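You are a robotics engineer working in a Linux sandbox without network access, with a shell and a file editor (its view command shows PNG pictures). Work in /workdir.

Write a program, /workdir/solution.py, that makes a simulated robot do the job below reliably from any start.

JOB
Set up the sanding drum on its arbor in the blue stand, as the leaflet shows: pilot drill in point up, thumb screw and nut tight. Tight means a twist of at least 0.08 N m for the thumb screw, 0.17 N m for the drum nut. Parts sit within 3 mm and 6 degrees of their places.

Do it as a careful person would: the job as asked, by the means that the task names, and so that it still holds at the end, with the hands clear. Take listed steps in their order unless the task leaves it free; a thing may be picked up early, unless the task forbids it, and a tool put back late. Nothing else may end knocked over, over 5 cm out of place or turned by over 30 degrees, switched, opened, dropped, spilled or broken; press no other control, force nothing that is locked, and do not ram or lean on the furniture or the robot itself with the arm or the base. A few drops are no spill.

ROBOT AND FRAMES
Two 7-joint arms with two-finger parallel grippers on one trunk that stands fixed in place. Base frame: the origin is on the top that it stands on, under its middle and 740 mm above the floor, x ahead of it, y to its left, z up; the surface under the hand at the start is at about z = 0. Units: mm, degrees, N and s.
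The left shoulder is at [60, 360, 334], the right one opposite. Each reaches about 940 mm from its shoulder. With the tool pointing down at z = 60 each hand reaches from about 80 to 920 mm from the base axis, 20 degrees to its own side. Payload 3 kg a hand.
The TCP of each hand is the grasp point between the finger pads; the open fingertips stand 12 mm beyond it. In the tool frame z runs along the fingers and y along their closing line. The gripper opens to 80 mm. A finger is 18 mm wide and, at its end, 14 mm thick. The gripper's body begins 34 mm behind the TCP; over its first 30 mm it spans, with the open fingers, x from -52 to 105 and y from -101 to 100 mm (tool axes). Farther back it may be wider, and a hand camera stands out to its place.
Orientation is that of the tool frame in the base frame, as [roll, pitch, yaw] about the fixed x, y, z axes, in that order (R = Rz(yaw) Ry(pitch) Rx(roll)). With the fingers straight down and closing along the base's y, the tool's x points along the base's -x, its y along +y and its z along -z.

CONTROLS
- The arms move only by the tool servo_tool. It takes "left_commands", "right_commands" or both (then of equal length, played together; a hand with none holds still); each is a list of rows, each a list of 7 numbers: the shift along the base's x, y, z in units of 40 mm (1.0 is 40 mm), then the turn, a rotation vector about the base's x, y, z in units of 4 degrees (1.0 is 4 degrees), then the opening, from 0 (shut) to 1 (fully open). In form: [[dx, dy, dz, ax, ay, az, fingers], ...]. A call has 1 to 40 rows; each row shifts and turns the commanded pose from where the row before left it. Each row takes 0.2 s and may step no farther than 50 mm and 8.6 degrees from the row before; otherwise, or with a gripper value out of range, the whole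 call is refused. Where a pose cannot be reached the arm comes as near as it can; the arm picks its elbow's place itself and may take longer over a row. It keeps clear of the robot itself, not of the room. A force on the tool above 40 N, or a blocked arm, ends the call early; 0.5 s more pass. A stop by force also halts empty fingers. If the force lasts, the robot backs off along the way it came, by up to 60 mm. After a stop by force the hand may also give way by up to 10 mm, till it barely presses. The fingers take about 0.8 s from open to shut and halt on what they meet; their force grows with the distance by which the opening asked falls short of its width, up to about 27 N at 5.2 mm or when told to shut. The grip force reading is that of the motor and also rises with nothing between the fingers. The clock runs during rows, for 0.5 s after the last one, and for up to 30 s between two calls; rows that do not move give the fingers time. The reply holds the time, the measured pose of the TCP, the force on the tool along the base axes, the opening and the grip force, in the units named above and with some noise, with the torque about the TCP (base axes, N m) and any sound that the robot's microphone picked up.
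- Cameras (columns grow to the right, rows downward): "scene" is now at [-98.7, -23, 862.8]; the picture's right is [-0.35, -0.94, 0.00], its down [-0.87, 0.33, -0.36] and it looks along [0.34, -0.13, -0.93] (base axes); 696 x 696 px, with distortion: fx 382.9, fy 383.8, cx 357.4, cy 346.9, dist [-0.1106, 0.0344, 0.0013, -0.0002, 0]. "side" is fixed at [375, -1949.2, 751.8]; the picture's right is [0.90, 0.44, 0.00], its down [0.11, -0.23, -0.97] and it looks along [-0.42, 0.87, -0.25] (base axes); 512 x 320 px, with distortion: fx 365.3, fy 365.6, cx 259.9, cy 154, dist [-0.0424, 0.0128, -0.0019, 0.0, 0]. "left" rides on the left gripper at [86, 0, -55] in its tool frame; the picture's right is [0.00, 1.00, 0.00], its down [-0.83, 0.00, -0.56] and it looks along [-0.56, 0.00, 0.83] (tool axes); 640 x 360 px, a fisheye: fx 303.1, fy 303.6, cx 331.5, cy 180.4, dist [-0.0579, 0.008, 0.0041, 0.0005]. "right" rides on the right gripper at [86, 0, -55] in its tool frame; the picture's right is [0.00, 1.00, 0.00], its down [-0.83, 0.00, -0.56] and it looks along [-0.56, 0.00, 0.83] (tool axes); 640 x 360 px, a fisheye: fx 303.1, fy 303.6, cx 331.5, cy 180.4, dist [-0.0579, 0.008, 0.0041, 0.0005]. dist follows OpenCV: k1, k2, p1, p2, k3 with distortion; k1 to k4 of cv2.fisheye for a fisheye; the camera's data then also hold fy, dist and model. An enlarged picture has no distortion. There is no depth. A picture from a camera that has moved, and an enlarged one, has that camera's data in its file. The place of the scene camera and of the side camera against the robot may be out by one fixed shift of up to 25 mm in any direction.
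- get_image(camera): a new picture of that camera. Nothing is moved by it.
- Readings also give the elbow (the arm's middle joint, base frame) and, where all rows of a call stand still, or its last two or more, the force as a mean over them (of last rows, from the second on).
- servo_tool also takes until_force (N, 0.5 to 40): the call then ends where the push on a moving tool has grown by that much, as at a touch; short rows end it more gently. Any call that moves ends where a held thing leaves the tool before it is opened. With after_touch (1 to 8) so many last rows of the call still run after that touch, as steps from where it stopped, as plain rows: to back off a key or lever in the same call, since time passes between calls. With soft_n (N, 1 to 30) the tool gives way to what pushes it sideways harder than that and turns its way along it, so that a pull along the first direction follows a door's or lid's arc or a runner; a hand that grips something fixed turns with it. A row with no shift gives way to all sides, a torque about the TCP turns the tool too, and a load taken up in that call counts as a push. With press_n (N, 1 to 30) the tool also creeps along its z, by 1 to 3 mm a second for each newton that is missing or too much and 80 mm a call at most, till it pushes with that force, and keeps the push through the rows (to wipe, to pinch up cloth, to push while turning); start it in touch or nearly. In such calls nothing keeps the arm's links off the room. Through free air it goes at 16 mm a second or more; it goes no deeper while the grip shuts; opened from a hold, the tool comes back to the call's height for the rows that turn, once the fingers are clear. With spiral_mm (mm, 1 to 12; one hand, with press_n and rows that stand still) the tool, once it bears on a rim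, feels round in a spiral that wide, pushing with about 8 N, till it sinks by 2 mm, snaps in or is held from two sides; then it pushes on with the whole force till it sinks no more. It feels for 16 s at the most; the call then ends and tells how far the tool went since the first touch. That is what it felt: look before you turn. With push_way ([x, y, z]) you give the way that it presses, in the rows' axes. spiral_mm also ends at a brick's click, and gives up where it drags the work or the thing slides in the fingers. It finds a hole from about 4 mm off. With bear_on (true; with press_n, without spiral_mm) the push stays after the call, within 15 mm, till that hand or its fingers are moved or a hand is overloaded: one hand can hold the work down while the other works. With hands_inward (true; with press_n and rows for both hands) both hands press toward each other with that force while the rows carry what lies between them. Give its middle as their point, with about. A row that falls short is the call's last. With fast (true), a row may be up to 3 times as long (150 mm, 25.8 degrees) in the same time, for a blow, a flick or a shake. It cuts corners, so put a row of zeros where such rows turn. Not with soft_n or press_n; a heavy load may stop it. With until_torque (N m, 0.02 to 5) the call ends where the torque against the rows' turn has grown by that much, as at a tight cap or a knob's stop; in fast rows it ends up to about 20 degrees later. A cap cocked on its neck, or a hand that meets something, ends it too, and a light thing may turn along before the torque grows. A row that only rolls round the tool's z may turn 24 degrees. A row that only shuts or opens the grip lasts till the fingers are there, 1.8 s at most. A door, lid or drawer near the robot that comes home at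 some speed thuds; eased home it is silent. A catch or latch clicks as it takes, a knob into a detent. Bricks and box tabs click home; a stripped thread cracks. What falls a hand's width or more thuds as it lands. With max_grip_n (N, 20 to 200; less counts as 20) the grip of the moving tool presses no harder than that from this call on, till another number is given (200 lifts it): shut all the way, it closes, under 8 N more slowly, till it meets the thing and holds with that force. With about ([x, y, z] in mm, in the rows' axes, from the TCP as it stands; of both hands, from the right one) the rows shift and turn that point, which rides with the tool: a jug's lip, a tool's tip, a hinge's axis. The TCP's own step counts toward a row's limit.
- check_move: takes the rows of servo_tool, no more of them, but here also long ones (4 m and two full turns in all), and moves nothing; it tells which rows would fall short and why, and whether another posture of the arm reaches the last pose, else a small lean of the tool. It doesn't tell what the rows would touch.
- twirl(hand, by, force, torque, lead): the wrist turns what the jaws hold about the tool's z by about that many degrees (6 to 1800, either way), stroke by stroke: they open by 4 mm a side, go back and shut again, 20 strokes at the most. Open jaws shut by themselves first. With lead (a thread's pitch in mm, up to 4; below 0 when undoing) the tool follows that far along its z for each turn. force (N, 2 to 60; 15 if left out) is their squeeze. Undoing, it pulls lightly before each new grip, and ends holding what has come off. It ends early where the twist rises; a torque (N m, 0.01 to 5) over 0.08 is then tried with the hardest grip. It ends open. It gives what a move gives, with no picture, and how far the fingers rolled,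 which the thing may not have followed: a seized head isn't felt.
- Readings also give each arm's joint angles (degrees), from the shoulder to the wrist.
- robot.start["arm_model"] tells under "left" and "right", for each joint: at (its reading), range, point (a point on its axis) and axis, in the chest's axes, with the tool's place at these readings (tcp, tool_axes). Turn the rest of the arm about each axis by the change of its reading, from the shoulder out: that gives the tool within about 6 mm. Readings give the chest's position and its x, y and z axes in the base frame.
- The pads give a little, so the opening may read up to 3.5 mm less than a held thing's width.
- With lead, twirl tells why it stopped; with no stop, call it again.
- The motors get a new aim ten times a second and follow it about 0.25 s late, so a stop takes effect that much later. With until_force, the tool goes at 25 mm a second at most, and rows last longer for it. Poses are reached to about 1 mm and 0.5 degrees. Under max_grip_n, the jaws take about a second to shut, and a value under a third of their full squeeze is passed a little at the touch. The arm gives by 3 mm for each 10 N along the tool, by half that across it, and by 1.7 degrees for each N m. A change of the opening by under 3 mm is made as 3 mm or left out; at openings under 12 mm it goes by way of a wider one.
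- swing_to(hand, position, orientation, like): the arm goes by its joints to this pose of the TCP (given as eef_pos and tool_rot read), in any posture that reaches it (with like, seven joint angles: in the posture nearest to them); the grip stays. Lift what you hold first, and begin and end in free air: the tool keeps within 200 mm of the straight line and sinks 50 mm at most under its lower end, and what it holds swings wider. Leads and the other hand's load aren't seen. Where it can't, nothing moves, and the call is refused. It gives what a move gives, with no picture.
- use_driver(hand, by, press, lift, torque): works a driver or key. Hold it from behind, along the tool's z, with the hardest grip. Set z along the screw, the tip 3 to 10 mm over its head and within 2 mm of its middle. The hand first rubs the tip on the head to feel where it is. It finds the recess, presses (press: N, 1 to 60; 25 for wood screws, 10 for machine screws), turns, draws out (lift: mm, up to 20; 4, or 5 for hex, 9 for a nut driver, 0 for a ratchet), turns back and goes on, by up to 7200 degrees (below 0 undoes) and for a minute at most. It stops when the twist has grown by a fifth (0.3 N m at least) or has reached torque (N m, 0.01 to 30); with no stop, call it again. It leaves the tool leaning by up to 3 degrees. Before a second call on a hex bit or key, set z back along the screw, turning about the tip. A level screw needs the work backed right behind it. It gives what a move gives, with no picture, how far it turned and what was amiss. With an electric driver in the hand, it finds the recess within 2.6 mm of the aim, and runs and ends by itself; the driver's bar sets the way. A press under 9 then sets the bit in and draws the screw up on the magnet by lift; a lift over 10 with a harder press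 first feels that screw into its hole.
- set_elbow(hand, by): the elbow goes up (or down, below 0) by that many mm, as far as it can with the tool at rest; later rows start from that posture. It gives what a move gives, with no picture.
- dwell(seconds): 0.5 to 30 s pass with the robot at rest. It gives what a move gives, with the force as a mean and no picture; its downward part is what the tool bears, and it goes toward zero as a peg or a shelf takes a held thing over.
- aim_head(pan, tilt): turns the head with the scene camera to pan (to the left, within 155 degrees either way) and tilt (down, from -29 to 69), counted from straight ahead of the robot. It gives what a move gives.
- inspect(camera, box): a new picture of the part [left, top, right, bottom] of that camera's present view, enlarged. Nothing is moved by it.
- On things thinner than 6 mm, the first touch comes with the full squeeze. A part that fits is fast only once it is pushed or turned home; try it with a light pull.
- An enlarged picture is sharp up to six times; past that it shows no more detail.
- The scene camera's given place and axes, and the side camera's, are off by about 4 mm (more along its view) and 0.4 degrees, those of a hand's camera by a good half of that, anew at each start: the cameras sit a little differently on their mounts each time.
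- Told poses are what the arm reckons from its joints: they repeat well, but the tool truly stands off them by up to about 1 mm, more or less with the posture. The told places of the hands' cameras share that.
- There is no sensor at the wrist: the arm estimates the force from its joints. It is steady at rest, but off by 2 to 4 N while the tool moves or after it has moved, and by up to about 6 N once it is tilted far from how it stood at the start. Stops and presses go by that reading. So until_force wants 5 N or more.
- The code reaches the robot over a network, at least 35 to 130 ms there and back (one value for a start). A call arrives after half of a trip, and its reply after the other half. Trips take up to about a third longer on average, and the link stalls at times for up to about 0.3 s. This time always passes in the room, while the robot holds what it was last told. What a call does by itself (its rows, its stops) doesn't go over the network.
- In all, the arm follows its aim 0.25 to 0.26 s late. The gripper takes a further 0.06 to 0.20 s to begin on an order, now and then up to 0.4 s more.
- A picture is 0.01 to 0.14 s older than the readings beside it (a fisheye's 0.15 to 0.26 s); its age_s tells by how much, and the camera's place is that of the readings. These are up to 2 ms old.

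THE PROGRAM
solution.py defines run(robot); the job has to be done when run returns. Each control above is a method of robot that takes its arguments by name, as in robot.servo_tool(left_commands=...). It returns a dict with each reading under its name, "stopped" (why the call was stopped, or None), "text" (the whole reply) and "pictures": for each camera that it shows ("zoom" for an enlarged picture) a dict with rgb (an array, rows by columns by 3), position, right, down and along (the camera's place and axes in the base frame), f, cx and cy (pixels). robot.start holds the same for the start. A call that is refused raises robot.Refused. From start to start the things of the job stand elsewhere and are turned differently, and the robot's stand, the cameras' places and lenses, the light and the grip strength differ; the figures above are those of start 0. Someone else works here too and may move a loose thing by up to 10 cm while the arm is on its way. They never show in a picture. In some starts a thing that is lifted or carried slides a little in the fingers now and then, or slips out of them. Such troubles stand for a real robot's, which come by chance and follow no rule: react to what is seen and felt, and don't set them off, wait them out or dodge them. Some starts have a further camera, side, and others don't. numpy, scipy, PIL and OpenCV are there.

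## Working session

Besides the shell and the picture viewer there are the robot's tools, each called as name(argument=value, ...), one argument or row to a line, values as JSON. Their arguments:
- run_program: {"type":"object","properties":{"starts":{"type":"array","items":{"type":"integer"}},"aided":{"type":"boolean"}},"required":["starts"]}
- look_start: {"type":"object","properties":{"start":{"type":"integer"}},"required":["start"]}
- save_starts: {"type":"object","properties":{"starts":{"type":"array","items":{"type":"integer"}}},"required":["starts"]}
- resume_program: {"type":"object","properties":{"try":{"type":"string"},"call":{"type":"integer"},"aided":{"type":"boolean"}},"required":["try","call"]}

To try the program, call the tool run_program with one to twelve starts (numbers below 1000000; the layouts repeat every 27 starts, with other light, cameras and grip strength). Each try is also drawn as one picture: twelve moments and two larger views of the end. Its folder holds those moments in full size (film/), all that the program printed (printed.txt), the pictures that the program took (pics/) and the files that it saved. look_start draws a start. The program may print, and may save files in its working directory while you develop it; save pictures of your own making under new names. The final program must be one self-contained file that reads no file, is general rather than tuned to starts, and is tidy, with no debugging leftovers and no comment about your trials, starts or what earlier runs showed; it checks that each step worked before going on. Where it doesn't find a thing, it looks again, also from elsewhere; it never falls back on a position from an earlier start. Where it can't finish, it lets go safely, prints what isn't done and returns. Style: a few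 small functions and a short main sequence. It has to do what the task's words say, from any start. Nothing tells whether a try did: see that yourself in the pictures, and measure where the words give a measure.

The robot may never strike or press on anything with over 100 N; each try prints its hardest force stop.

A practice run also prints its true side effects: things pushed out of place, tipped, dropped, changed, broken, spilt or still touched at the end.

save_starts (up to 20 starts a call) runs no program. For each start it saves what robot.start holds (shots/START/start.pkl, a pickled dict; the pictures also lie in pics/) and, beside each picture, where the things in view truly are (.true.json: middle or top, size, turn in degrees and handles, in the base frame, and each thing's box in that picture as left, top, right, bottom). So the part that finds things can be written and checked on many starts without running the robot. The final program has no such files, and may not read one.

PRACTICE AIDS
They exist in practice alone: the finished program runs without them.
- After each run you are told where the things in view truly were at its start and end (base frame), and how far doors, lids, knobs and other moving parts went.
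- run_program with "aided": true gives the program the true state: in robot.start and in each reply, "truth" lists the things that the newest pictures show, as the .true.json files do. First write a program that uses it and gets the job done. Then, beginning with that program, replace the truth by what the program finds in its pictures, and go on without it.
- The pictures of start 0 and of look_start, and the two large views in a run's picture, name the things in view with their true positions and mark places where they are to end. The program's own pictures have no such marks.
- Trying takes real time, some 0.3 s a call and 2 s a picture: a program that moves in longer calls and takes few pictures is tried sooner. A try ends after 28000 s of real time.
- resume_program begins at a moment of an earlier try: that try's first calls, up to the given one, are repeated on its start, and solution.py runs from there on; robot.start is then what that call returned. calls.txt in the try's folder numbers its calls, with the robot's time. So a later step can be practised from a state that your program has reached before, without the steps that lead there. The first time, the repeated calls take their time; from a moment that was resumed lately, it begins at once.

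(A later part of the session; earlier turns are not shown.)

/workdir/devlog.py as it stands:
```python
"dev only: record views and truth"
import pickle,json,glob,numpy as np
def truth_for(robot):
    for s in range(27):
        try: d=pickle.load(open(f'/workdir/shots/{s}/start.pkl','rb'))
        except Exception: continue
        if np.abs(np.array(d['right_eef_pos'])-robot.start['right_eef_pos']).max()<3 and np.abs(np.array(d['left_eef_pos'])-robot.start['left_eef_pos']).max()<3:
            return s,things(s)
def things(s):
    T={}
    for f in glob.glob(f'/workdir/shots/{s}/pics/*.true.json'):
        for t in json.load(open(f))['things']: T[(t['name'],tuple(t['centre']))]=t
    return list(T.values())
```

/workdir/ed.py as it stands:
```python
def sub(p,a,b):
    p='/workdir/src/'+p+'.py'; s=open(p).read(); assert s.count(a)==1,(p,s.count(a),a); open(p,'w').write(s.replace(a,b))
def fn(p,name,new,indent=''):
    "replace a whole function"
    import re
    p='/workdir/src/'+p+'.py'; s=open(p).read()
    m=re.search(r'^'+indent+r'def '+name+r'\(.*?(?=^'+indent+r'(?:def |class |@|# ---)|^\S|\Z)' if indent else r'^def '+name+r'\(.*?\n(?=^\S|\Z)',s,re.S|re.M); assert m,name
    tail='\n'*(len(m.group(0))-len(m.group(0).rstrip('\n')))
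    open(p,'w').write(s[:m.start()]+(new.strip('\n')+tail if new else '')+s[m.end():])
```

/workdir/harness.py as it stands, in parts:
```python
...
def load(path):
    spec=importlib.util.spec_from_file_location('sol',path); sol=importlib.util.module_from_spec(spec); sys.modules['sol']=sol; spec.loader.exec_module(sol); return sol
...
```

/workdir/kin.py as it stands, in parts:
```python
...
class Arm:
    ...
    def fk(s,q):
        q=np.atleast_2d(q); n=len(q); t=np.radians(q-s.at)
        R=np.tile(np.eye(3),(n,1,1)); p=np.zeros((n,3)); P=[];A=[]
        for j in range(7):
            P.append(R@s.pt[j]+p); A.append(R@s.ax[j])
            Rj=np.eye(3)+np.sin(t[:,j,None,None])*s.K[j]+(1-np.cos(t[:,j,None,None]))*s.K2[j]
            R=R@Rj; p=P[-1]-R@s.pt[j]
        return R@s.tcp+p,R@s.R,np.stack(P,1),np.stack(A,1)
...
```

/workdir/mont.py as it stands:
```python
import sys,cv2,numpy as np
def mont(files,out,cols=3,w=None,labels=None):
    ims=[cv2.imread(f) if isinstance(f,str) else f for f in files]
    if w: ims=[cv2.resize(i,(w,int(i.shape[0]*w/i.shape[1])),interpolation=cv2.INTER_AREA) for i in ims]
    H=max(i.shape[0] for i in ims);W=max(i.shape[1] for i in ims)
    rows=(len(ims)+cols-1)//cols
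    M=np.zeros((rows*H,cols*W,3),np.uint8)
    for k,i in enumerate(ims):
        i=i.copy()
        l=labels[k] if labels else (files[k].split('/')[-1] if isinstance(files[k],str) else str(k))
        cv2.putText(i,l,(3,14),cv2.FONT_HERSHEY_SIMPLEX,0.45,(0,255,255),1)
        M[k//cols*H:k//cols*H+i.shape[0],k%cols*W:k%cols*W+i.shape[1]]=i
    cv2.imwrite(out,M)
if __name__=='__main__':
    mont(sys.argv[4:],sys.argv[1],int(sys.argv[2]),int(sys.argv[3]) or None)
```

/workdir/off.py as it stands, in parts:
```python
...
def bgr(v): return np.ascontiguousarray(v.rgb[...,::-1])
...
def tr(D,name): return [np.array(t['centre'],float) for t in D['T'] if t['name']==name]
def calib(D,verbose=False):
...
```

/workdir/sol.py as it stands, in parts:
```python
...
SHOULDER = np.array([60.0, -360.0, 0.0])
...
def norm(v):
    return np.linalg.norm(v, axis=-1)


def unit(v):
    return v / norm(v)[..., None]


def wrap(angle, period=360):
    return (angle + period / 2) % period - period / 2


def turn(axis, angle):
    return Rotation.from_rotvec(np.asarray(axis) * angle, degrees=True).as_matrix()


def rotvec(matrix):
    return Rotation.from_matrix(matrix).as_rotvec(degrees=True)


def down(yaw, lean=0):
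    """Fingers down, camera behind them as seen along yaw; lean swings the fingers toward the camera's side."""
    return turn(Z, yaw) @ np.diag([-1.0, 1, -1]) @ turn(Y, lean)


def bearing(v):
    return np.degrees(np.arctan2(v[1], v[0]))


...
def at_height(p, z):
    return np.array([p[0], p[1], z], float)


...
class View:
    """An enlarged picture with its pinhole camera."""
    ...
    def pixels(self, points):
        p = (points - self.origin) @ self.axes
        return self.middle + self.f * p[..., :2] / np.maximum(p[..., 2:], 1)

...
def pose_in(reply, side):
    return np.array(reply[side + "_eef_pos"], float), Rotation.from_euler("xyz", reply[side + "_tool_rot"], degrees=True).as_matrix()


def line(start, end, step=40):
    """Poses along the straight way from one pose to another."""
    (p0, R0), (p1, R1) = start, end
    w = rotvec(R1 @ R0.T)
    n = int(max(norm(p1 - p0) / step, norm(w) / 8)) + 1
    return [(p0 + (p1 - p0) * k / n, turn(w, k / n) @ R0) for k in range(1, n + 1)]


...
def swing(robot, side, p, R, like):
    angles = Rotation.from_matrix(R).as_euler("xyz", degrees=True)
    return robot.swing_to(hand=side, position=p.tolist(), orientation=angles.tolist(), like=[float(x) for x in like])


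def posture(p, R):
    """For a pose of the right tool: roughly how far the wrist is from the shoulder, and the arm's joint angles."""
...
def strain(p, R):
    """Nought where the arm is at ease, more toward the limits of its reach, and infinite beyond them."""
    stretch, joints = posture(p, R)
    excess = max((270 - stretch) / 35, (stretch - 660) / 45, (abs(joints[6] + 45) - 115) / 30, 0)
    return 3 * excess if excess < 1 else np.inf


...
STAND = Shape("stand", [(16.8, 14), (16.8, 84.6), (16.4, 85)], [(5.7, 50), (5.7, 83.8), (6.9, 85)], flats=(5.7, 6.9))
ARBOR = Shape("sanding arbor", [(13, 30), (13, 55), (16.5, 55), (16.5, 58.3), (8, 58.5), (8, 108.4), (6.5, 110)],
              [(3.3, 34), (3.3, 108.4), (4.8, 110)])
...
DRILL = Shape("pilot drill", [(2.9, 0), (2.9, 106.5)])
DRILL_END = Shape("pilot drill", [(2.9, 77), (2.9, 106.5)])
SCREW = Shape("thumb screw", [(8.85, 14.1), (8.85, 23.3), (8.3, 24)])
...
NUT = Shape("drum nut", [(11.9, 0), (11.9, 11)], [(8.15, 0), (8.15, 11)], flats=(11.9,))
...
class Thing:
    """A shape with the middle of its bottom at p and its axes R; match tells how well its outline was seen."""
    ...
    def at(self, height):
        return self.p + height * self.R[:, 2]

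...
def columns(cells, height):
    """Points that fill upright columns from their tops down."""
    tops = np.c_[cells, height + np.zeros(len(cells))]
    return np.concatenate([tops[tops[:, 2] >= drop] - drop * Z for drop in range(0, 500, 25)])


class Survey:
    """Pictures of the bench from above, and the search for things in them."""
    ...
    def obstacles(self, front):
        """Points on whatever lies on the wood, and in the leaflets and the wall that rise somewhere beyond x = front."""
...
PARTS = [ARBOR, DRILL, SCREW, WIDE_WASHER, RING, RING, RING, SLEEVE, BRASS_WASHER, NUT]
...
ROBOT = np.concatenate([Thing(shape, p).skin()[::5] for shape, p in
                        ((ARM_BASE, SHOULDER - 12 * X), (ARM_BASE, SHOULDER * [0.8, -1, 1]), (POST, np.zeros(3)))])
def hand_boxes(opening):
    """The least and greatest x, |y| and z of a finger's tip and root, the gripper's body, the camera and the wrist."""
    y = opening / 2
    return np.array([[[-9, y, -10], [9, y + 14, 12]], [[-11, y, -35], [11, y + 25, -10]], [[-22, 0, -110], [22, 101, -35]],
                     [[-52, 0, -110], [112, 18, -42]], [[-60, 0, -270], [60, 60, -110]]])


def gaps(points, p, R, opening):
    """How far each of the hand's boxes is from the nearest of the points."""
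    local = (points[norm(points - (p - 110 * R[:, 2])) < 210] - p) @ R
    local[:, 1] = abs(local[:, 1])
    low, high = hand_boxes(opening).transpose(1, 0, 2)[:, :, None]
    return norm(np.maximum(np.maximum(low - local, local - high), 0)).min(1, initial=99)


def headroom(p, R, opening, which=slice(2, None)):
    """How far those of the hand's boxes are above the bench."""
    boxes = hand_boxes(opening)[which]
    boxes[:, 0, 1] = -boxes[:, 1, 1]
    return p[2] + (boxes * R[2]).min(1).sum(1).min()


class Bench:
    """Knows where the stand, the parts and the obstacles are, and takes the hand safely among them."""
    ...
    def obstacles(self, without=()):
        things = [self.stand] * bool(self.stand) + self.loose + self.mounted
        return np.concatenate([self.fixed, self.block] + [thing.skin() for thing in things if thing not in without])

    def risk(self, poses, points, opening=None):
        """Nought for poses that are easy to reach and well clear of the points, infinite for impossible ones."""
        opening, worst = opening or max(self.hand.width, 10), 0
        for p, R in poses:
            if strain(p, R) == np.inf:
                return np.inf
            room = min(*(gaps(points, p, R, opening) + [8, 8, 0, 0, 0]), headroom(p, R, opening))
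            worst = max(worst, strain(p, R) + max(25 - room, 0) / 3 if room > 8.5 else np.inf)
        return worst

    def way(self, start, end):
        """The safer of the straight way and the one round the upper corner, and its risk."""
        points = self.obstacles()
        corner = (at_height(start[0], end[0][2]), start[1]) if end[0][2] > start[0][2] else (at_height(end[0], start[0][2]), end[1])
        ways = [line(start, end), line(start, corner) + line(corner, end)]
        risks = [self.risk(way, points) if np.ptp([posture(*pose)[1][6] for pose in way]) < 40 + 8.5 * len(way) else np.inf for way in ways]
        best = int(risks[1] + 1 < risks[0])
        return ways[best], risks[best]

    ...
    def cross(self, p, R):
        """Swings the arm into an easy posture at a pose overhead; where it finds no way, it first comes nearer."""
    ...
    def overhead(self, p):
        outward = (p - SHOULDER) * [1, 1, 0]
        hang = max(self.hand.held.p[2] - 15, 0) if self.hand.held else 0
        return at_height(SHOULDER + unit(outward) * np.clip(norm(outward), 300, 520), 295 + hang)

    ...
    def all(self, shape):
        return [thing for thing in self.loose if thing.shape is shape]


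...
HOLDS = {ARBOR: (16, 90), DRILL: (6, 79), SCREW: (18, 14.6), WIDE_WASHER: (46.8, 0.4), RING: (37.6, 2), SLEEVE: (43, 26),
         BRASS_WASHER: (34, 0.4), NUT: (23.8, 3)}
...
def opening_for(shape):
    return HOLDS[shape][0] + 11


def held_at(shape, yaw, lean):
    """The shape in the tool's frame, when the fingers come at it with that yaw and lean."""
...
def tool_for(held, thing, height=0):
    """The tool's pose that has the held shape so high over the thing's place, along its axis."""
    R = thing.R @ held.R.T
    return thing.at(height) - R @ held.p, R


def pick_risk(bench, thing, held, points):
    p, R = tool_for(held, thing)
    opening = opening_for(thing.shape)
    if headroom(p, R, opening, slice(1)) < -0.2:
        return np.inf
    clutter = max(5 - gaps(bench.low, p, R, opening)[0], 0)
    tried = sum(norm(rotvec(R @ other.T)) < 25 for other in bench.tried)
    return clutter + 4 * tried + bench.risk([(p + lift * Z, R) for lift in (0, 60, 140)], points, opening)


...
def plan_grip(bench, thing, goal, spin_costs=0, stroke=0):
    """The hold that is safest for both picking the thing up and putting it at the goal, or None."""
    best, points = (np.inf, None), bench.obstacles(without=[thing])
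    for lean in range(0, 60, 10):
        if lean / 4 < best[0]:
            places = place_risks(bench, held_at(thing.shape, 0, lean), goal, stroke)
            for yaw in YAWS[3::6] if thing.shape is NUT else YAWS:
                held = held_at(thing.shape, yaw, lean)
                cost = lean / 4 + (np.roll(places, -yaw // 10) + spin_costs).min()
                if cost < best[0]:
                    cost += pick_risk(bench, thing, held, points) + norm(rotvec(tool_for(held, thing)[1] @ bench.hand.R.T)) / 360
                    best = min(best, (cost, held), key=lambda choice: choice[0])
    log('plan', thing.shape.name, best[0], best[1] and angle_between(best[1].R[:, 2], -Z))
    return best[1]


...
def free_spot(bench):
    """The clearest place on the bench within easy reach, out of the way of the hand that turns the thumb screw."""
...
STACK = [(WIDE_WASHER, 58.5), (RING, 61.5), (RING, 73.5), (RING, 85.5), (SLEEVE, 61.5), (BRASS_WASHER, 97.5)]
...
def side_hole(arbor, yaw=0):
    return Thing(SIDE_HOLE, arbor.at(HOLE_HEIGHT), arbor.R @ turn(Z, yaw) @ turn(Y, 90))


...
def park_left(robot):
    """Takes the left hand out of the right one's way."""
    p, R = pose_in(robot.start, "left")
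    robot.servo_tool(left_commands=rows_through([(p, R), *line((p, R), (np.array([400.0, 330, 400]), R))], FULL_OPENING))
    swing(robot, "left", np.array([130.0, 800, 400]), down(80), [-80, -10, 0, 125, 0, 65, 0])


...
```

View /workdir/runs/032_start2/film.png

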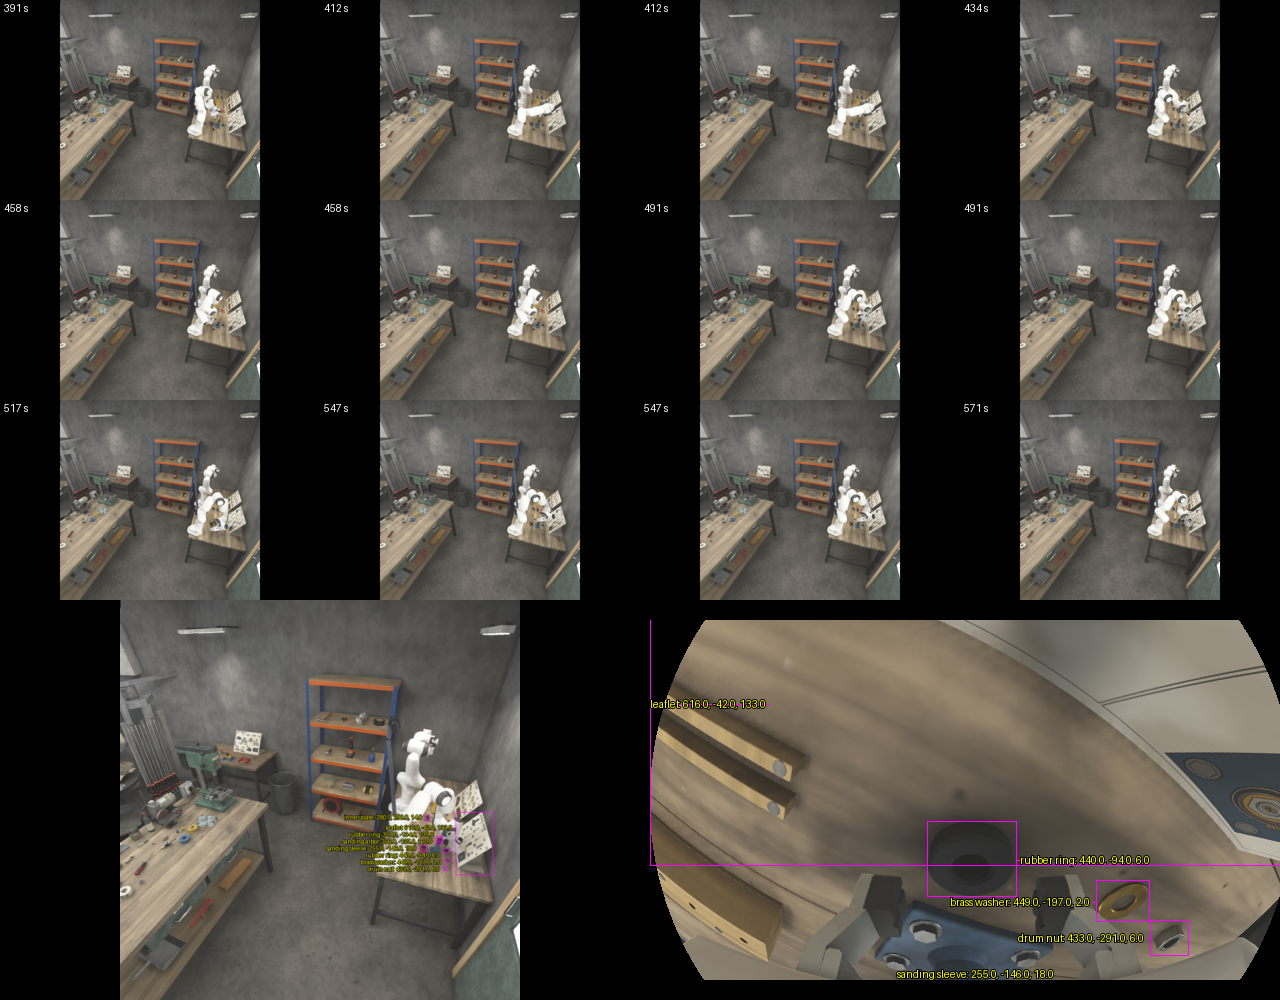

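```bash
cd /workdir && cat > solution.py <<'EOF'
import sys; sys.path.insert(0,'/workdir')
import harness, numpy as np, pickle
def run(robot):
    sol=harness.load('/workdir/sol.py'); D=[]
    sol.park_left(robot)
    P=np.array([420.,-400,200])
    def shot(cam,box):
        r=robot.dwell(seconds=0.5); pic=robot.inspect(camera=cam,box=box)['pictures']['zoom']
        D.append(dict(pic=pic,p=sol.pose_in(r,'right'),q=r['right_joint angles']))
    sol.swing(robot,'right',P+[0,0,100],sol.down(0),sol.posture(P,sol.down(0))[1])
    R=sol.down(-90,0)@sol.turn(sol.Y,0); R=sol.turn(sol.X,-55)@sol.down(90)
    sol.swing(robot,'left',np.array([380.,120,290]),R,[0,0,0,120,-60,90,0])
    for yaw in (0,90,180):
        sol.swing(robot,'right',P,sol.down(yaw),sol.posture(P,sol.down(yaw))[1]); shot('left',[212,60,452,300])
    P=np.array([60.+30,-30,200]); P=np.array([300.,-60,200])
    sol.swing(robot,'left',np.array([420.,420,290]),sol.turn(sol.Z,-15)@R,[0,0,0,120,-60,90,0])
    sol.swing(robot,'right',P,sol.down(50),sol.posture(P,sol.down(50))[1]); shot('left',[212,60,452,300])
    pickle.dump((D,robot.start['arm_model'],robot.start['chest position']),open('/workdir/data/wrist.pkl','wb'))
EOF
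```

```text
(no output)
```

run_program(
  starts=[2],
  aided=true,
)

```text
start 2: the program ran to its end; ended at 33 s after 17 calls; force stops 0; side effects: none; picture: runs/033_start2/film.png
truly, at the start (base frame, mm): sanding arbor middle [275.0, -83.0, 55.0], turned 160.0 degrees; pilot drill middle [305.0, 60.0, 59.0], turned 90.0 degrees; wide washer middle [396.0, 136.0, 2.0], turned 81.0 degrees; rubber ring middle [292.0, -241.0, 6.0], turned -49.0 degrees; rubber ring middle [156.0, -154.0, 6.0], turned 82.0 degrees; rubber ring middle [440.0, -94.0, 6.0], turned 6.0 degrees; sanding sleeve middle [255.0, -146.0, 18.0], turned -97.0 degrees; brass washer middle [449.0, -197.0, 2.0], turned 118.0 degrees; thumb screw middle [305.0, 10.0, 34.0], turned 90.0 degrees; drum nut middle [433.0, -291.0, 6.0], turned -2.0 degrees; leaflet middle [616.0, -42.0, 133.0], turned -89.0 degrees; spur plate middle [442.0, 290.0, 14.0], turned -90.0 degrees; inner plate middle [355.0, 290.0, 14.0], turned -90.0 degrees
truly, at the end (base frame, mm): sanding arbor middle [275.0, -83.0, 55.0], turned 160.0 degrees; pilot drill middle [305.0, 60.0, 59.0], turned 90.0 degrees; wide washer middle [396.0, 136.0, 2.0], turned 81.0 degrees; rubber ring middle [292.0, -241.0, 6.0], turned -49.0 degrees; rubber ring middle [156.0, -154.0, 6.0], turned 82.0 degrees; rubber ring middle [440.0, -94.0, 6.0], turned 6.0 degrees; sanding sleeve middle [255.0, -146.0, 18.0], turned -97.0 degrees; brass washer middle [449.0, -197.0, 2.0], turned 118.0 degrees; thumb screw middle [305.0, 10.0, 34.0], turned 90.0 degrees; drum nut middle [433.0, -291.0, 6.0], turned -2.0 degrees; lock collar middle [465.0, 417.0, 6.0], turned 90.0 degrees; lock collar middle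 [465.0, 475.0, 6.0], turned 90.0 degrees; spur plate middle [442.0, 290.0, 14.0], turned -90.0 degrees; brass shim middle [465.0, 552.0, 13.0], turned 90.0 degrees; inner plate middle [355.0, 290.0, 14.0], turned -90.0 degrees; leaflet middle [638.0, 525.0, 133.0], turned -90.0 degrees
```

```bash
cd /workdir && cat > /tmp/w.py <<'EOF'
import sys; sys.path.insert(0,'/workdir')
from off import *
from kin import Arm
D,m,c=pickle.load(open('/workdir/data/wrist.pkl','rb')); arm=Arm({'arm_model':m,'chest position':c},'right'); ims=[]
for d in D:
    v=View(d['pic'],np.eye(3),np.zeros(6)); im=bgr(v).copy(); p,R=d['p']
    def L(a,b,col):
        u=v.pixels(np.array([a,b])).round().astype(int); cv2.line(im,tuple(map(int,u[0])),tuple(map(int,u[1])),col,1,cv2.LINE_AA)
    for lo,hi in hand_boxes(80)[2:]:
        lo=lo.copy(); lo[1]=-hi[1]; C=np.array(list(product(*zip(lo,hi))))
        for i in range(8):
            for j in range(i):
                if (C[i]!=C[j]).sum()==1: L(p+R@C[i],p+R@C[j],(0,255,0))
    _,_,P,A=arm.fk(d['q']); P,A=P[0],A[0]
    w=P[5]+A[5]*((p-P[5])@A[5]); 
    for s in (-130,-55,0,55):
        a=np.linspace(0,2*np.pi,25); e1=R[:,2]; e2=np.cross(A[5],e1); Q=w+s*A[5]+55*(np.outer(np.cos(a),e1)+np.outer(np.sin(a),e2))
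        for k in range(24): L(Q[k],Q[k+1],(0,0,255) if s>=0 else (255,0,0))
    fl=p-207*R[:,2]; back=unit((at_height(SHOULDER,600)-fl)@R*[1,1,0]); print(d['q'],(w-p)@R,A[5]@R,back,np.cross(Z,back))
    ims.append(im)
mont(ims,'v/a.png',2,560)
EOF
python3 /tmp/w.py
```

```text
[-33.2, -21.8, 29.7, 161.1, 16.5, 39.1, -18.4] [  83.41   27.74 -206.98] [-0.32  0.95 -0.  ] [ 0.99  0.11 -0.  ] [-0.11  0.99  0.  ]
[20.0, -21.7, -29.1, 161.1, -16.8, 39.1, -84.1] [   9.06   88.02 -207.05] [-0.99  0.1  -0.  ] [-0.11  0.99 -0.  ] [-0.99 -0.11  0.  ]
[3.8, -19.5, -11.0, 161.2, -6.2, 38.3, -181.5] [ -88.02   -2.02 -207.13] [ 0.02 -1.   -0.  ] [-0.99 -0.1  -0.  ] [ 0.1  -0.99  0.  ]
[25.3, -16.9, 27.9, 157.3, 12.5, 38.5, -7.8] [  87.24   12.05 -206.97] [-0.14  0.99 -0.  ] [ 1.   -0.02 -0.  ] [ 0.02  1.   -0.  ]
```

View /workdir/v/a.png

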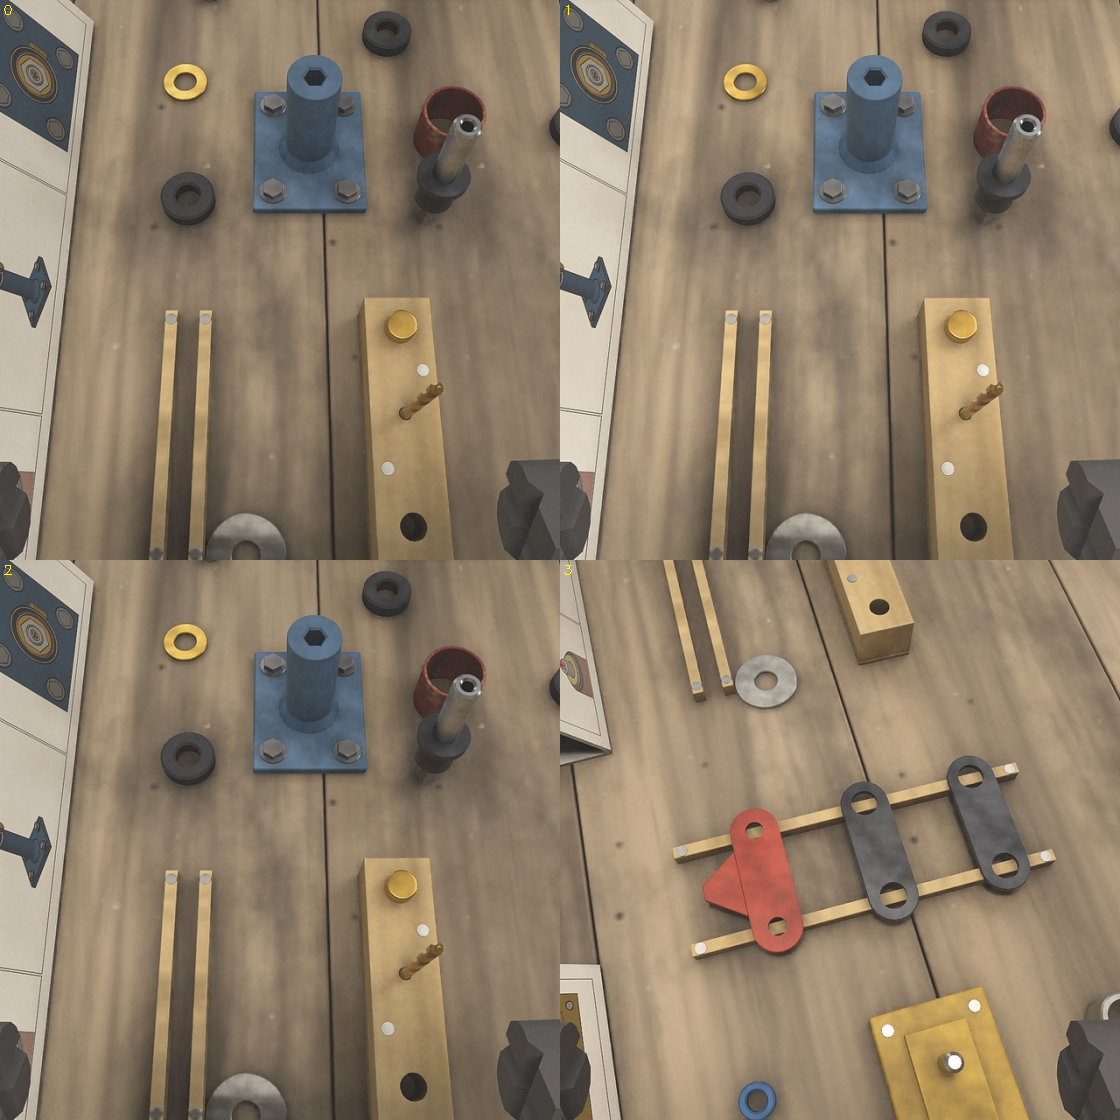

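```bash
cd /workdir && sed -i 's/R=sol.turn(sol.X,-55)@sol.down(90)/R=sol.turn(sol.X,-60)@sol.down(-90)/; s/\[380.,120,290\]/[380.,0,230]/; s/\[420.,420,290\]/[470.,340,230]/; s/sol.turn(sol.Z,-15)@R/sol.turn(sol.Z,-27)@R/; s/212,60,452,300/212,20,452,260/g' solution.py
```

```text
(no output)
```

run_program(
  starts=[2],
  aided=true,
)

```text
start 2: the program ran to its end; ended at 38 s after 17 calls; force stops 0; side effects: none; picture: runs/034_start2/film.png
truly, at the start (base frame, mm): sanding arbor middle [275.0, -83.0, 55.0], turned 160.0 degrees; pilot drill middle [305.0, 60.0, 59.0], turned 90.0 degrees; wide washer middle [396.0, 136.0, 2.0], turned 81.0 degrees; rubber ring middle [292.0, -241.0, 6.0], turned -49.0 degrees; rubber ring middle [156.0, -154.0, 6.0], turned 82.0 degrees; rubber ring middle [440.0, -94.0, 6.0], turned 6.0 degrees; sanding sleeve middle [255.0, -146.0, 18.0], turned -97.0 degrees; brass washer middle [449.0, -197.0, 2.0], turned 118.0 degrees; thumb screw middle [305.0, 10.0, 34.0], turned 90.0 degrees; drum nut middle [433.0, -291.0, 6.0], turned -2.0 degrees; leaflet middle [616.0, -42.0, 133.0], turned -89.0 degrees; spur plate middle [442.0, 290.0, 14.0], turned -90.0 degrees; inner plate middle [355.0, 290.0, 14.0], turned -90.0 degrees
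truly, at the end (base frame, mm): sanding arbor middle [275.0, -83.0, 55.0], turned 160.0 degrees; pilot drill middle [305.0, 60.0, 59.0], turned 90.0 degrees; wide washer middle [396.0, 136.0, 2.0], turned 81.0 degrees; rubber ring middle [292.0, -241.0, 6.0], turned -49.0 degrees; rubber ring middle [156.0, -154.0, 6.0], turned 82.0 degrees; rubber ring middle [440.0, -94.0, 6.0], turned 6.0 degrees; sanding sleeve middle [255.0, -146.0, 18.0], turned -97.0 degrees; brass washer middle [449.0, -197.0, 2.0], turned 118.0 degrees; thumb screw middle [305.0, 10.0, 34.0], turned 90.0 degrees; drum nut middle [433.0, -291.0, 6.0], turned -2.0 degrees; spur plate middle [442.0, 290.0, 14.0], turned -90.0 degrees; lock collar middle [465.0, 417.0, 6.0], turned 90.0 degrees; inner plate middle [355.0, 290.0, 14.0], turned -90.0 degrees; lock collar middle [465.0, 475.0, 6.0], turned 90.0 degrees; leaflet middle [638.0, 525.0, 133.0], turned -90.0 degrees; inner plate middle [280.0, 290.0, 14.0], turned -90.0 degrees
```

```bash
cd /workdir && python3 /tmp/w.py >/dev/null
```

```text
(no output)
```

View /workdir/v/a.png

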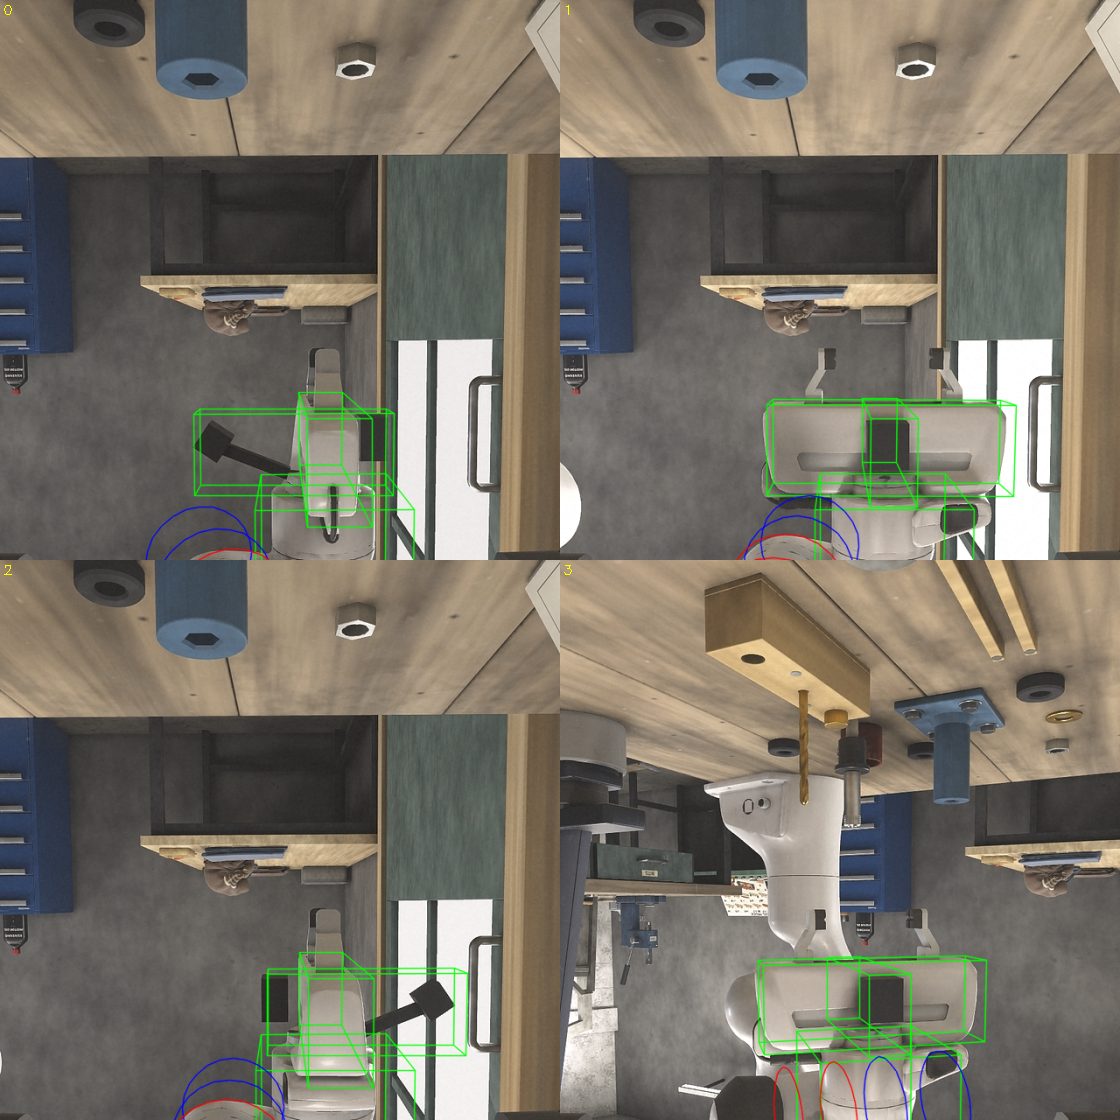

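```bash
cd /workdir && cat > /tmp/e.py <<'EOF'
import sys; sys.path.insert(0,'/workdir')
from ed import *
fn('a_base','posture','''
def wrist_at(p, R):
    """Where the arm's wrist is for a pose of the tool, and which way in the tool's frame it stands out."""
    flange = p - 207 * R[:, 2]
    back = unit((at_height(SHOULDER, 600) - flange) @ R * [1, 1, 0])
    return flange + 88 * R @ back, back


def posture(p, R):
    """For a pose of the tool: roughly how far the wrist is from the shoulder, and the arm's joint angles."""
    wrist, back = wrist_at(p, R)
    wrist = wrist - at_height(SHOULDER, 334)
    sideways = np.degrees(np.arcsin(R[:, 2] @ unit(np.cross(Z, wrist))))
    return norm(wrist), [bearing(wrist), 0, 0, 140, sideways, 70, wrap(45 - bearing(back)) - 45]
''')
sub('d_bench','''[[-22, 0, -110], [22, 101, -35]],
                     [[-52, 0, -110], [112, 18, -42]], [[-60, 0, -270], [60, 60, -110]]])''','''[[-22, 0, -155], [22, 101, -35]],
                     [[-52, 0, -110], [112, 18, -42]], [[-50, 0, -270], [50, 50, -103]]])''')
sub('d_bench','''def headroom(''','''def arm_gap(points, p, R):
    """How far the wrist and the forearm are from the bench, and from the nearest of the points that are not the robot's."""
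    wrist, back = wrist_at(p, R)
    side, forearm = R @ np.cross(Z, back), unit(at_height(SHOULDER, 750) - wrist)
    balls = wrist + np.array([65 * side, -65 * side, 0 * side, 90 * forearm, 180 * forearm])
    near = points[(points[:, 0] > 150) & (norm(points - wrist) < 270)]
    return min(norm(near[:, None] - balls).min(initial=999), balls[:, 2].min()) - 58


def headroom(''')
sub('d_bench','''headroom(p, R, opening))
''','''arm_gap(points, p, R), headroom(p, R, opening))
''')
EOF
python3 /tmp/e.py; sed -n 1,30p devlog.py | grep -n "def things" -A6; cat > plan.py <<'EOF'
"offline: can every part of every layout be gripped and placed?"
from off import *
import sol
class H: R=down(0); width=80; p=np.array([400,-200,300.]); held=None
def bench_for(s):
    T=devlog.things(s); D={'T':T}; S=tr(D,'pilot drill')[0]*[1,1,0]+[50,-195,0]
    b=Bench(H()); b.stand=Thing(STAND,S,turn(Z,-90))
    cells=np.mgrid[S[0]+125:S[0]+420:15,-800:400:15].reshape(2,-1).T; h=np.minimum(2*(cells[:,0]-S[0]-124),270); h[cells[:,0]>S[0]+390]=475
    b.fixed=np.concatenate([ROBOT,columns(cells,h)])
    for t in T:
        for sh in PARTS:
            if t['name']==sh.name:
                c=np.array(t['centre'],float); b.loose.append(Thing(sh,c-Z*(55 if sh is DRILL else sh.height/2))); 
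                if b.loose[-1].p[2]<1.5: b.loose[-1].p[2]=0
                break
    b.block=columns(b.all(DRILL)[0].p[:2]+np.mgrid[-20:21:5,-70:71:5].reshape(2,-1).T,34); return b
if __name__=='__main__':
  for s in range(17):
    b=bench_for(s); S=b.stand; out=[]; sol.log=lambda *a: out.append(f"{a[1].split()[-1][:2]}{a[2]:.0f}/{a[3] or 0:.0f}")
    A=Thing(ARBOR,S.at(55),S.R)
    def do(sh,goal,**k):
        if not b.all(sh): out.append('--'); return
        t=b.all(sh)[0]; plan_grip(b,t,goal,**k); b.loose.remove(t)
    do(ARBOR,A); b.mounted.append(A); do(DRILL,Thing(DRILL,A.at(34))); b.mounted.append(Thing(DRILL_END,A.at(37.5)))
    hole=side_hole(A); do(SCREW,Thing(SCREW,hole.at(3),hole.R),stroke=40)
    for sh,seat in STACK: do(sh,Thing(sh,A.at(max(seat,102-HOLDS[sh][1])))); b.mounted.append(Thing(sh,A.at(seat)))
    do(NUT,Thing(NUT,A.at(100.5)),stroke=80); print(s,S.p[:2],' '.join(out),flush=True)
EOF
time python3 plan.py
```

```text
9:def things(s):
10-    T={}
11-    for f in glob.glob(f'/workdir/shots/{s}/pics/*.true.json'):
12-        for t in json.load(open(f))['things']: T[(t['name'],tuple(t['centre']))]=t
13-    return list(T.values())
0 [ 355. -135.] ar0/0 dr0/0 sc5/0 wa2/0 ri16/40 ri10/30 ri2/0 sl13/50 wa0/0 nu1/0
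1 [305. -85.] ar5/0 dr0/0 sc7/0 wa0/0 ri0/0 ri15/40 riinf/0 sl15/40 wa7/20 nuinf/0
2 [ 355. -135.] ar1/0 dr0/0 sc5/0 wa2/0 ri13/40 ri10/30 riinf/0 sl10/30 wainf/0 nu11/30
3 [ 355. -335.] ar7/20 dr4/10 sc14/30 wainf/0 ri7/10 riinf/0 ri14/40 sl11/30 wa4/10 nu5/20
4 [305. -85.] ar0/0 dr0/0 sc10/0 wa2/0 ri6/10 ri13/40 riinf/0 sl1/0 wainf/0 nuinf/0
5 [ 355. -135.] ar0/0 dr0/0 sc6/0 wa0/0 riinf/0 ri5/20 ri1/0 slinf/0 wa1/0 nu5/20
6 [ 355. -335.] ar7/20 dr4/10 sc15/40 wa4/10 riinf/0 ri7/20 ri9/30 sl15/50 wainf/0 nu10/30
7 [ 255. -185.] ar6/20 dr6/20 scinf/0 wa6/20 ri10/30 ri11/30 riinf/0 slinf/0 wainf/0 nuinf/0
8 [355. -85.] arinf/0 dr0/0 sc9/0 wainf/0 ri5/0 ri4/10 ri5/10 sl1/0 wa0/0 nuinf/0
9 [305. -85.] ar0/0 dr0/0 scinf/0 wainf/0 ri4/0 riinf/0 ri2/0 sl10/40 wa0/0 nuinf/0
10 [255. -85.] ar2/0 dr1/0 scinf/0 wa11/40 ri7/0 riinf/0 riinf/0 slinf/0 wainf/0 nuinf/0
11 [ 305. -385.] ar8/30 dr8/30 sc15/40 wa8/30 ri7/20 riinf/0 ri10/30 sl7/20 wainf/0 nu9/30
12 [305. -85.] ar0/0 dr0/0 sc6/0 wa0/0 ri6/20 riinf/0 ri13/40 sl5/20 wa3/0 nuinf/0
13 [ 355. -335.] ar4/10 dr4/10 sc19/50 wainf/0 ri4/10 ri5/20 riinf/0 sl7/20 wainf/0 nuinf/0
14 [305. -85.] ar0/0 dr0/0 sc6/0 wainf/0 riinf/0 ri10/30 ri7/20 sl5/10 wa10/20 nuinf/0
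15 [ 355. -135.] ar0/0 dr0/0 sc8/0 wa0/0 ri0/0 ri9/30 riinf/0 sl12/40 wa1/0 nuinf/0
16 [355. -85.] ar0/0 dr0/0 sc6/0 wa0/0 ri2/0 ri5/20 ri0/0 sl5/0 wainf/0 nu3/0
real	1m46.840s
user	1m46.960s
sys	0m0.056s
```

```bash
cd /workdir && python3 - <<'EOF'
from off import *
for s in (1,2,8):
    print(s,[(t['centre'],t['size'],t['yaw']) for t in devlog.things(s) if t['name']=='leaflet'])
D=load(8); calib(D); sv=Survey(D['survey']); low,tall=sv.obstacles(D['stand'][0]+110)
for z in (0,50,100,150,200,250):
    P=tall[(tall[:,2]>=z+1)&(abs(tall[:,1]+45)<10)]; print(z,P[:,0].min(),end='; ')
import glob
print([ (f,) for f in glob.glob('shots/8/pics/*.true.json')])
EOF
```

```text
1 [([586.0, -78.0, 133.0], [420.0, 193.0, 265.0], -91.0)]
2 [([616.0, -42.0, 133.0], [420.0, 193.0, 265.0], -89.0)]
8 [([640.0, -106.0, 133.0], [420.0, 193.0, 265.0], -92.0)]
0 555.0; 50 585.0; 100 600.0; 150 630.0; 200 660.0; 250 675.0; [('shots/8/pics/000_side.true.json',), ('shots/8/pics/000_scene.true.json',), ('shots/8/pics/000_right.true.json',), ('shots/8/pics/000_left.true.json',)]
```

```bash
cd /workdir && python3 - <<'EOF'
s=open('plan.py').read()
a=s.index("    cells=np.mgrid"); b=s.index("    b.fixed")
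s=s[:a]+'''    cells=np.mgrid[S[0]+110:S[0]+420:15,-800:400:15].reshape(2,-1).T; h=np.zeros(len(cells))
    for t in T:
        if t['name']=='leaflet':
            l=(cells-t['centre'][:2])@turn(Z,t['yaw']+90)[:2,:2]; h=np.maximum(h,np.clip(2*(l[:,0]+96),0,270)*(abs(l[:,1])<215))
    h[cells[:,0]>S[0]+390]=475; cells,h=cells[h>0],h[h>0]
'''+s[b:]
s=s.replace('''        t=b.all(sh)[0]; plan_grip(b,t,goal,**k); b.loose.remove(t)
''','''        t=b.all(sh)[0]; ok=plan_grip(b,t,goal,**k)
        if not ok:
            b0=bench_for(s); t0=min(b0.loose,key=lambda o:norm(o.p-t.p)); out[-1]=out[-1][:2]+f"!{(t.p-S.p)[:2].astype(int)}r{norm((t.p-SHOULDER)[:2]):.0f}>".replace(' ',',')
            plan_grip(b0,t0,Thing(sh,np.array([300.,150,0]) if s not in (0,) else free_spot(b0)))
        b.loose.remove(t)
''').replace("for s in range(17):","for s in map(int,sys.argv[1:]):")
open('plan.py','w').write(s)
EOF
(python3 plan.py 0 1 2 3 4 5 6 7 8 > o1.txt &  python3 plan.py 9 10 11 12 13 14 15 16 > o2.txt; wait); cat o1.txt o2.txt
```

```text
0 [ 355. -135.] ar0/0 dr0/0 sc5/0 wa0/0 ri16/40 ri10/30 ri1/0 sl13/50 wa0/0 nu0/0
1 [305. -85.] ar0/0 dr0/0 sc7/0 wa0/0 ri0/0 ri15/40 ri4/10 sl0/0 wa7/20 nu8/30
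2 [ 355. -135.] ar1/0 dr0/0 sc5/0 wa0/0 ri13/40 ri10/30 ri6/20 sl10/30 wa6/20 nu0/0
3 [ 355. -335.] ar7/20 dr4/10 sc14/30 wa4/10 ri4/10 ri![-141,,,37]r166> ri19/40 ri14/40 sl4/10 wa4/10 nu5/20
4 [305. -85.] ar0/0 dr0/0 sc10/0 wa2/0 ri4/10 ri13/40 ri![,-79,-109]r235> ri15/30 sl1/0 wa![-4,44]r400> wa17/40 nu![80,,6]r430> nuinf/0
5 [ 355. -135.] ar0/0 dr0/0 sc6/0 wa0/0 ri7/10 ri5/20 ri1/0 sl3/10 wa1/0 nu5/20
6 [ 355. -335.] ar7/20 dr4/10 sc15/40 wa4/10 ri![-275,-172]r148> riinf/0 ri7/20 ri9/30 sl15/50 wa5/20 nu5/10
7 [ 255. -185.] ar6/20 dr6/20 sc![-50,145]r351> sc5/0 wa6/20 ri9/30 ri11/30 ri![,-58,-161]r138> riinf/0 sl6/20 wa![-118,,250]r432> wa2/0 nu8/30
8 [355. -85.] ar4/0 dr0/0 sc9/0 wa0/0 ri2/0 ri4/10 ri5/10 sl1/0 wa0/0 nu8/20
9 [305. -85.] ar0/0 dr0/0 sc![-50,145]r463> sc7/0 wa0/0 ri4/0 ri![-52,-85]r271> ri12/20 ri2/0 sl10/40 wa0/0 nu![-92,-18]r299> nu10/10
10 [255. -85.] ar2/0 dr1/0 sc![-50,145]r444> sc5/0 wa1/0 ri3/10 ri10/30 ri![-188,,,-4]r271> riinf/0 sl![-192,,-93]r182> sl16/50 wa5/20 nu![-98,,-5]r287> nu10/20
11 [ 305. -385.] ar8/30 dr8/30 sc15/40 wa8/30 ri7/20 ri11/30 ri10/30 sl7/20 wa8/20 nu9/30
12 [305. -85.] ar0/0 dr0/0 sc6/0 wa0/0 ri6/20 ri1/0 ri13/40 sl5/20 wa3/10 nu![137,,35]r492> nu11/20
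13 [ 355. -335.] ar4/10 dr4/10 sc17/50 wa4/10 ri4/10 ri5/20 ri![-106,,,69]r211> riinf/0 sl7/20 wa9/10 nu![110,-20]r405> nuinf/0
14 [305. -85.] ar0/0 dr0/0 sc6/0 wa11/30 ri![-133,-209]r130> riinf/0 ri10/30 ri7/20 sl5/10 wa10/20 nu![-127,-135]r183> nu17/40
15 [ 355. -135.] ar0/0 dr0/0 sc8/0 wa0/0 ri0/0 ri9/30 ri3/0 sl12/40 wa1/0 nu![-42,,78]r395> nu12/10
16 [355. -85.] ar0/0 dr0/0 sc6/0 wa0/0 ri0/0 ri5/20 ri0/0 sl0/0 wa3/0 nu3/0
```

```bash
cd /workdir && cat > /tmp/e.py <<'EOF'
import sys; sys.path.insert(0,'/workdir')
from ed import *
fn('d_bench','risk','''
    def risk(self, poses, points, opening=None):
        """Nought for poses that are easy to reach and well clear of the points, infinite for impossible ones."""
        opening, worst = opening or max(self.hand.width, 10), 0
        for p, R in poses:
            room = strain(p, R) < np.inf and min(*(gaps(points, p, R, opening) + [8, 8, 0, 0, 0]), headroom(p, R, opening) + 3,
                                                 arm_gap(points, p, R))
            if room < 8.5:
                return np.inf
            worst = max(worst, strain(p, R) + max(25 - room, 0) / 3)
        return worst
''','    ')
sub('d_bench','''    def way(self, start, end):
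        """The safer of the straight way and the one round the upper corner, and its risk."""
        points = self.obstacles()
''','''    def way(self, start, end, without=(), opening=None):
        """The safer of the straight way and the one round the upper corner, and its risk."""
        points = self.obstacles(without)
''')
sub('d_bench','risks = [self.risk(way, points) if','risks = [self.risk(way, points, opening) if')
fn('e_handling','pick_risk','''
def hover(held, thing, share=1):
    """The pose from which the fingers go down to the thing; close to the arm's base they come along their own line."""
    p, R = tool_for(held, thing)
    slant = np.interp(norm((p - SHOULDER)[:2]), (200, 260), (1, 0)) * (thing.shape not in (DRILL, SCREW))
    return p + share * (thing.shape.height - HOLDS[thing.shape][1] + 22) * unit((1 - slant) * thing.R[:, 2] - slant * R[:, 2]), R


def pick_risk(bench, thing, held, points, without):
    p, R = tool_for(held, thing)
    opening = opening_for(thing.shape)
    risk = bench.risk([(p, R), hover(held, thing)], points, opening)
    if headroom(p, R, opening, slice(1)) < -0.2 or risk == np.inf:
        return np.inf
    clutter = max(5 - gaps(bench.low, p, R, opening)[0], 0)
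    tried = sum(norm(rotvec(R @ other.T)) < 25 for other in bench.tried)
    return clutter + 4 * tried + max(risk, bench.way(hover(held, thing), (bench.overhead(p), R), without, opening)[1])
''')
sub('e_handling','for lean in range(0, 60, 10):\n        if lean / 4 < best[0]:','for lean in (0, 10, -10, 20, 30, 40, 45, 50):\n        if abs(lean) / 4 < best[0]:')
sub('e_handling','cost = lean / 4 + (','cost = abs(lean) / 4 + (')
sub('e_handling','pick_risk(bench, thing, held, points)  ' [:-2]+' +','pick_risk(bench, thing, held, points, [thing]) +')
EOF
python3 /tmp/e.py; cat > diag.py <<'EOF'
from plan import *
def diag(s,sh,xy,mount):
    b=bench_for(s); S=b.stand; t=min(b.all(sh),key=lambda o:norm((o.p-S.p)[:2]-xy)); b.loose=[t]
    if mount: A=Thing(ARBOR,S.at(55)); b.mounted=[A,Thing(DRILL_END,A.at(37.5))]
    P=b.obstacles([t]); rows=[]; o=opening_for(sh)
    for lean in (0,10,-10,20,30,40,45,50):
        for yaw in YAWS:
            h=held_at(sh,yaw,lean); p,R=tool_for(h,t); g=gaps(P,p,R,o)+[8,8,0,0,0]; r=np.r_[g,headroom(p,R,o)+3,arm_gap(P,p,R)]
            st,j=posture(p,R); rows.append((min(r.min()-8.5,st-235,(145-abs(j[6]+45))),lean,yaw,r.round(),round(st),round(j[6]),pick_risk(b,t,h,P,[t])))
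    print(s,sh.name,t.p,'n ok',sum(r[-1]<99 for r in rows))
    for r in sorted(rows,key=lambda r:-r[0])[:2]: print('   ',*r[1:])
for a in [(6,RING,(-275,-172),0),(7,RING,(-58,-161),0),(10,RING,(-188,-4),0),(13,RING,(-106,69),0),(14,RING,(-133,-209),0),(4,NUT,(80,6),0),(13,NUT,(110,-20),0)]: diag(*a)
EOF
python3 diag.py
```

```text
6 rubber ring [  80. -507.    0.] n ok 10
    45 250 [ 42.  52.  51.  14.  82.  13. 161.] 251 8 5.743758957549126
    45 280 [ 59.  73.  74.  15.  99.  13. 167.] 258 -1 5.0627539723139625
7 rubber ring [ 197. -346.    0.] n ok 8
    45 0 [ 57.  71.  43.  14.  96.  13. 108.] 249 2 5.911669406734269
    45 10 [57. 71. 31. 14. 82. 13. 96.] 249 -1 5.897368810103676
10 rubber ring [ 67. -89.   0.] n ok 0
    40 0 [ 28.  31.  20.  17.  36.  19. 105.] 262 35 inf
    45 0 [28. 32. 24. 19. 22. 13. 94.] 273 33 inf
13 rubber ring [ 249. -266.    0.] n ok 0
    40 90 [ 50.  31.   8.  18.  30.  19. 147.] 251 -23 inf
    30 10 [42. 26.  7. 26. 20. 30. 98.] 255 7 inf
14 rubber ring [ 172. -294.    0.] n ok 0
    50 50 [ 39.  53.  57.  11.  43.   7. 122.] 258 -5 inf
    50 60 [ 33.  45.  46.  12.  45.   7. 126.] 253 -7 inf
4 drum nut [385. -79.   0.] n ok 1
    -10 330 [46. 40. 13. 10. 24. 41. 71.] 352 85 6.339728220011406
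    -10 40 [42. 36.  7. 12. 24. 41. 70.] 332 1 inf
13 drum nut [ 465. -355.    0.] n ok 4
    -10 20 [33. 43. 27. 22. 27. 41. 64.] 311 -26 1.1266446244669173
    0 20 [34. 39. 20. 20. 36. 53. 80.] 336 -19 1.691360591188328
```

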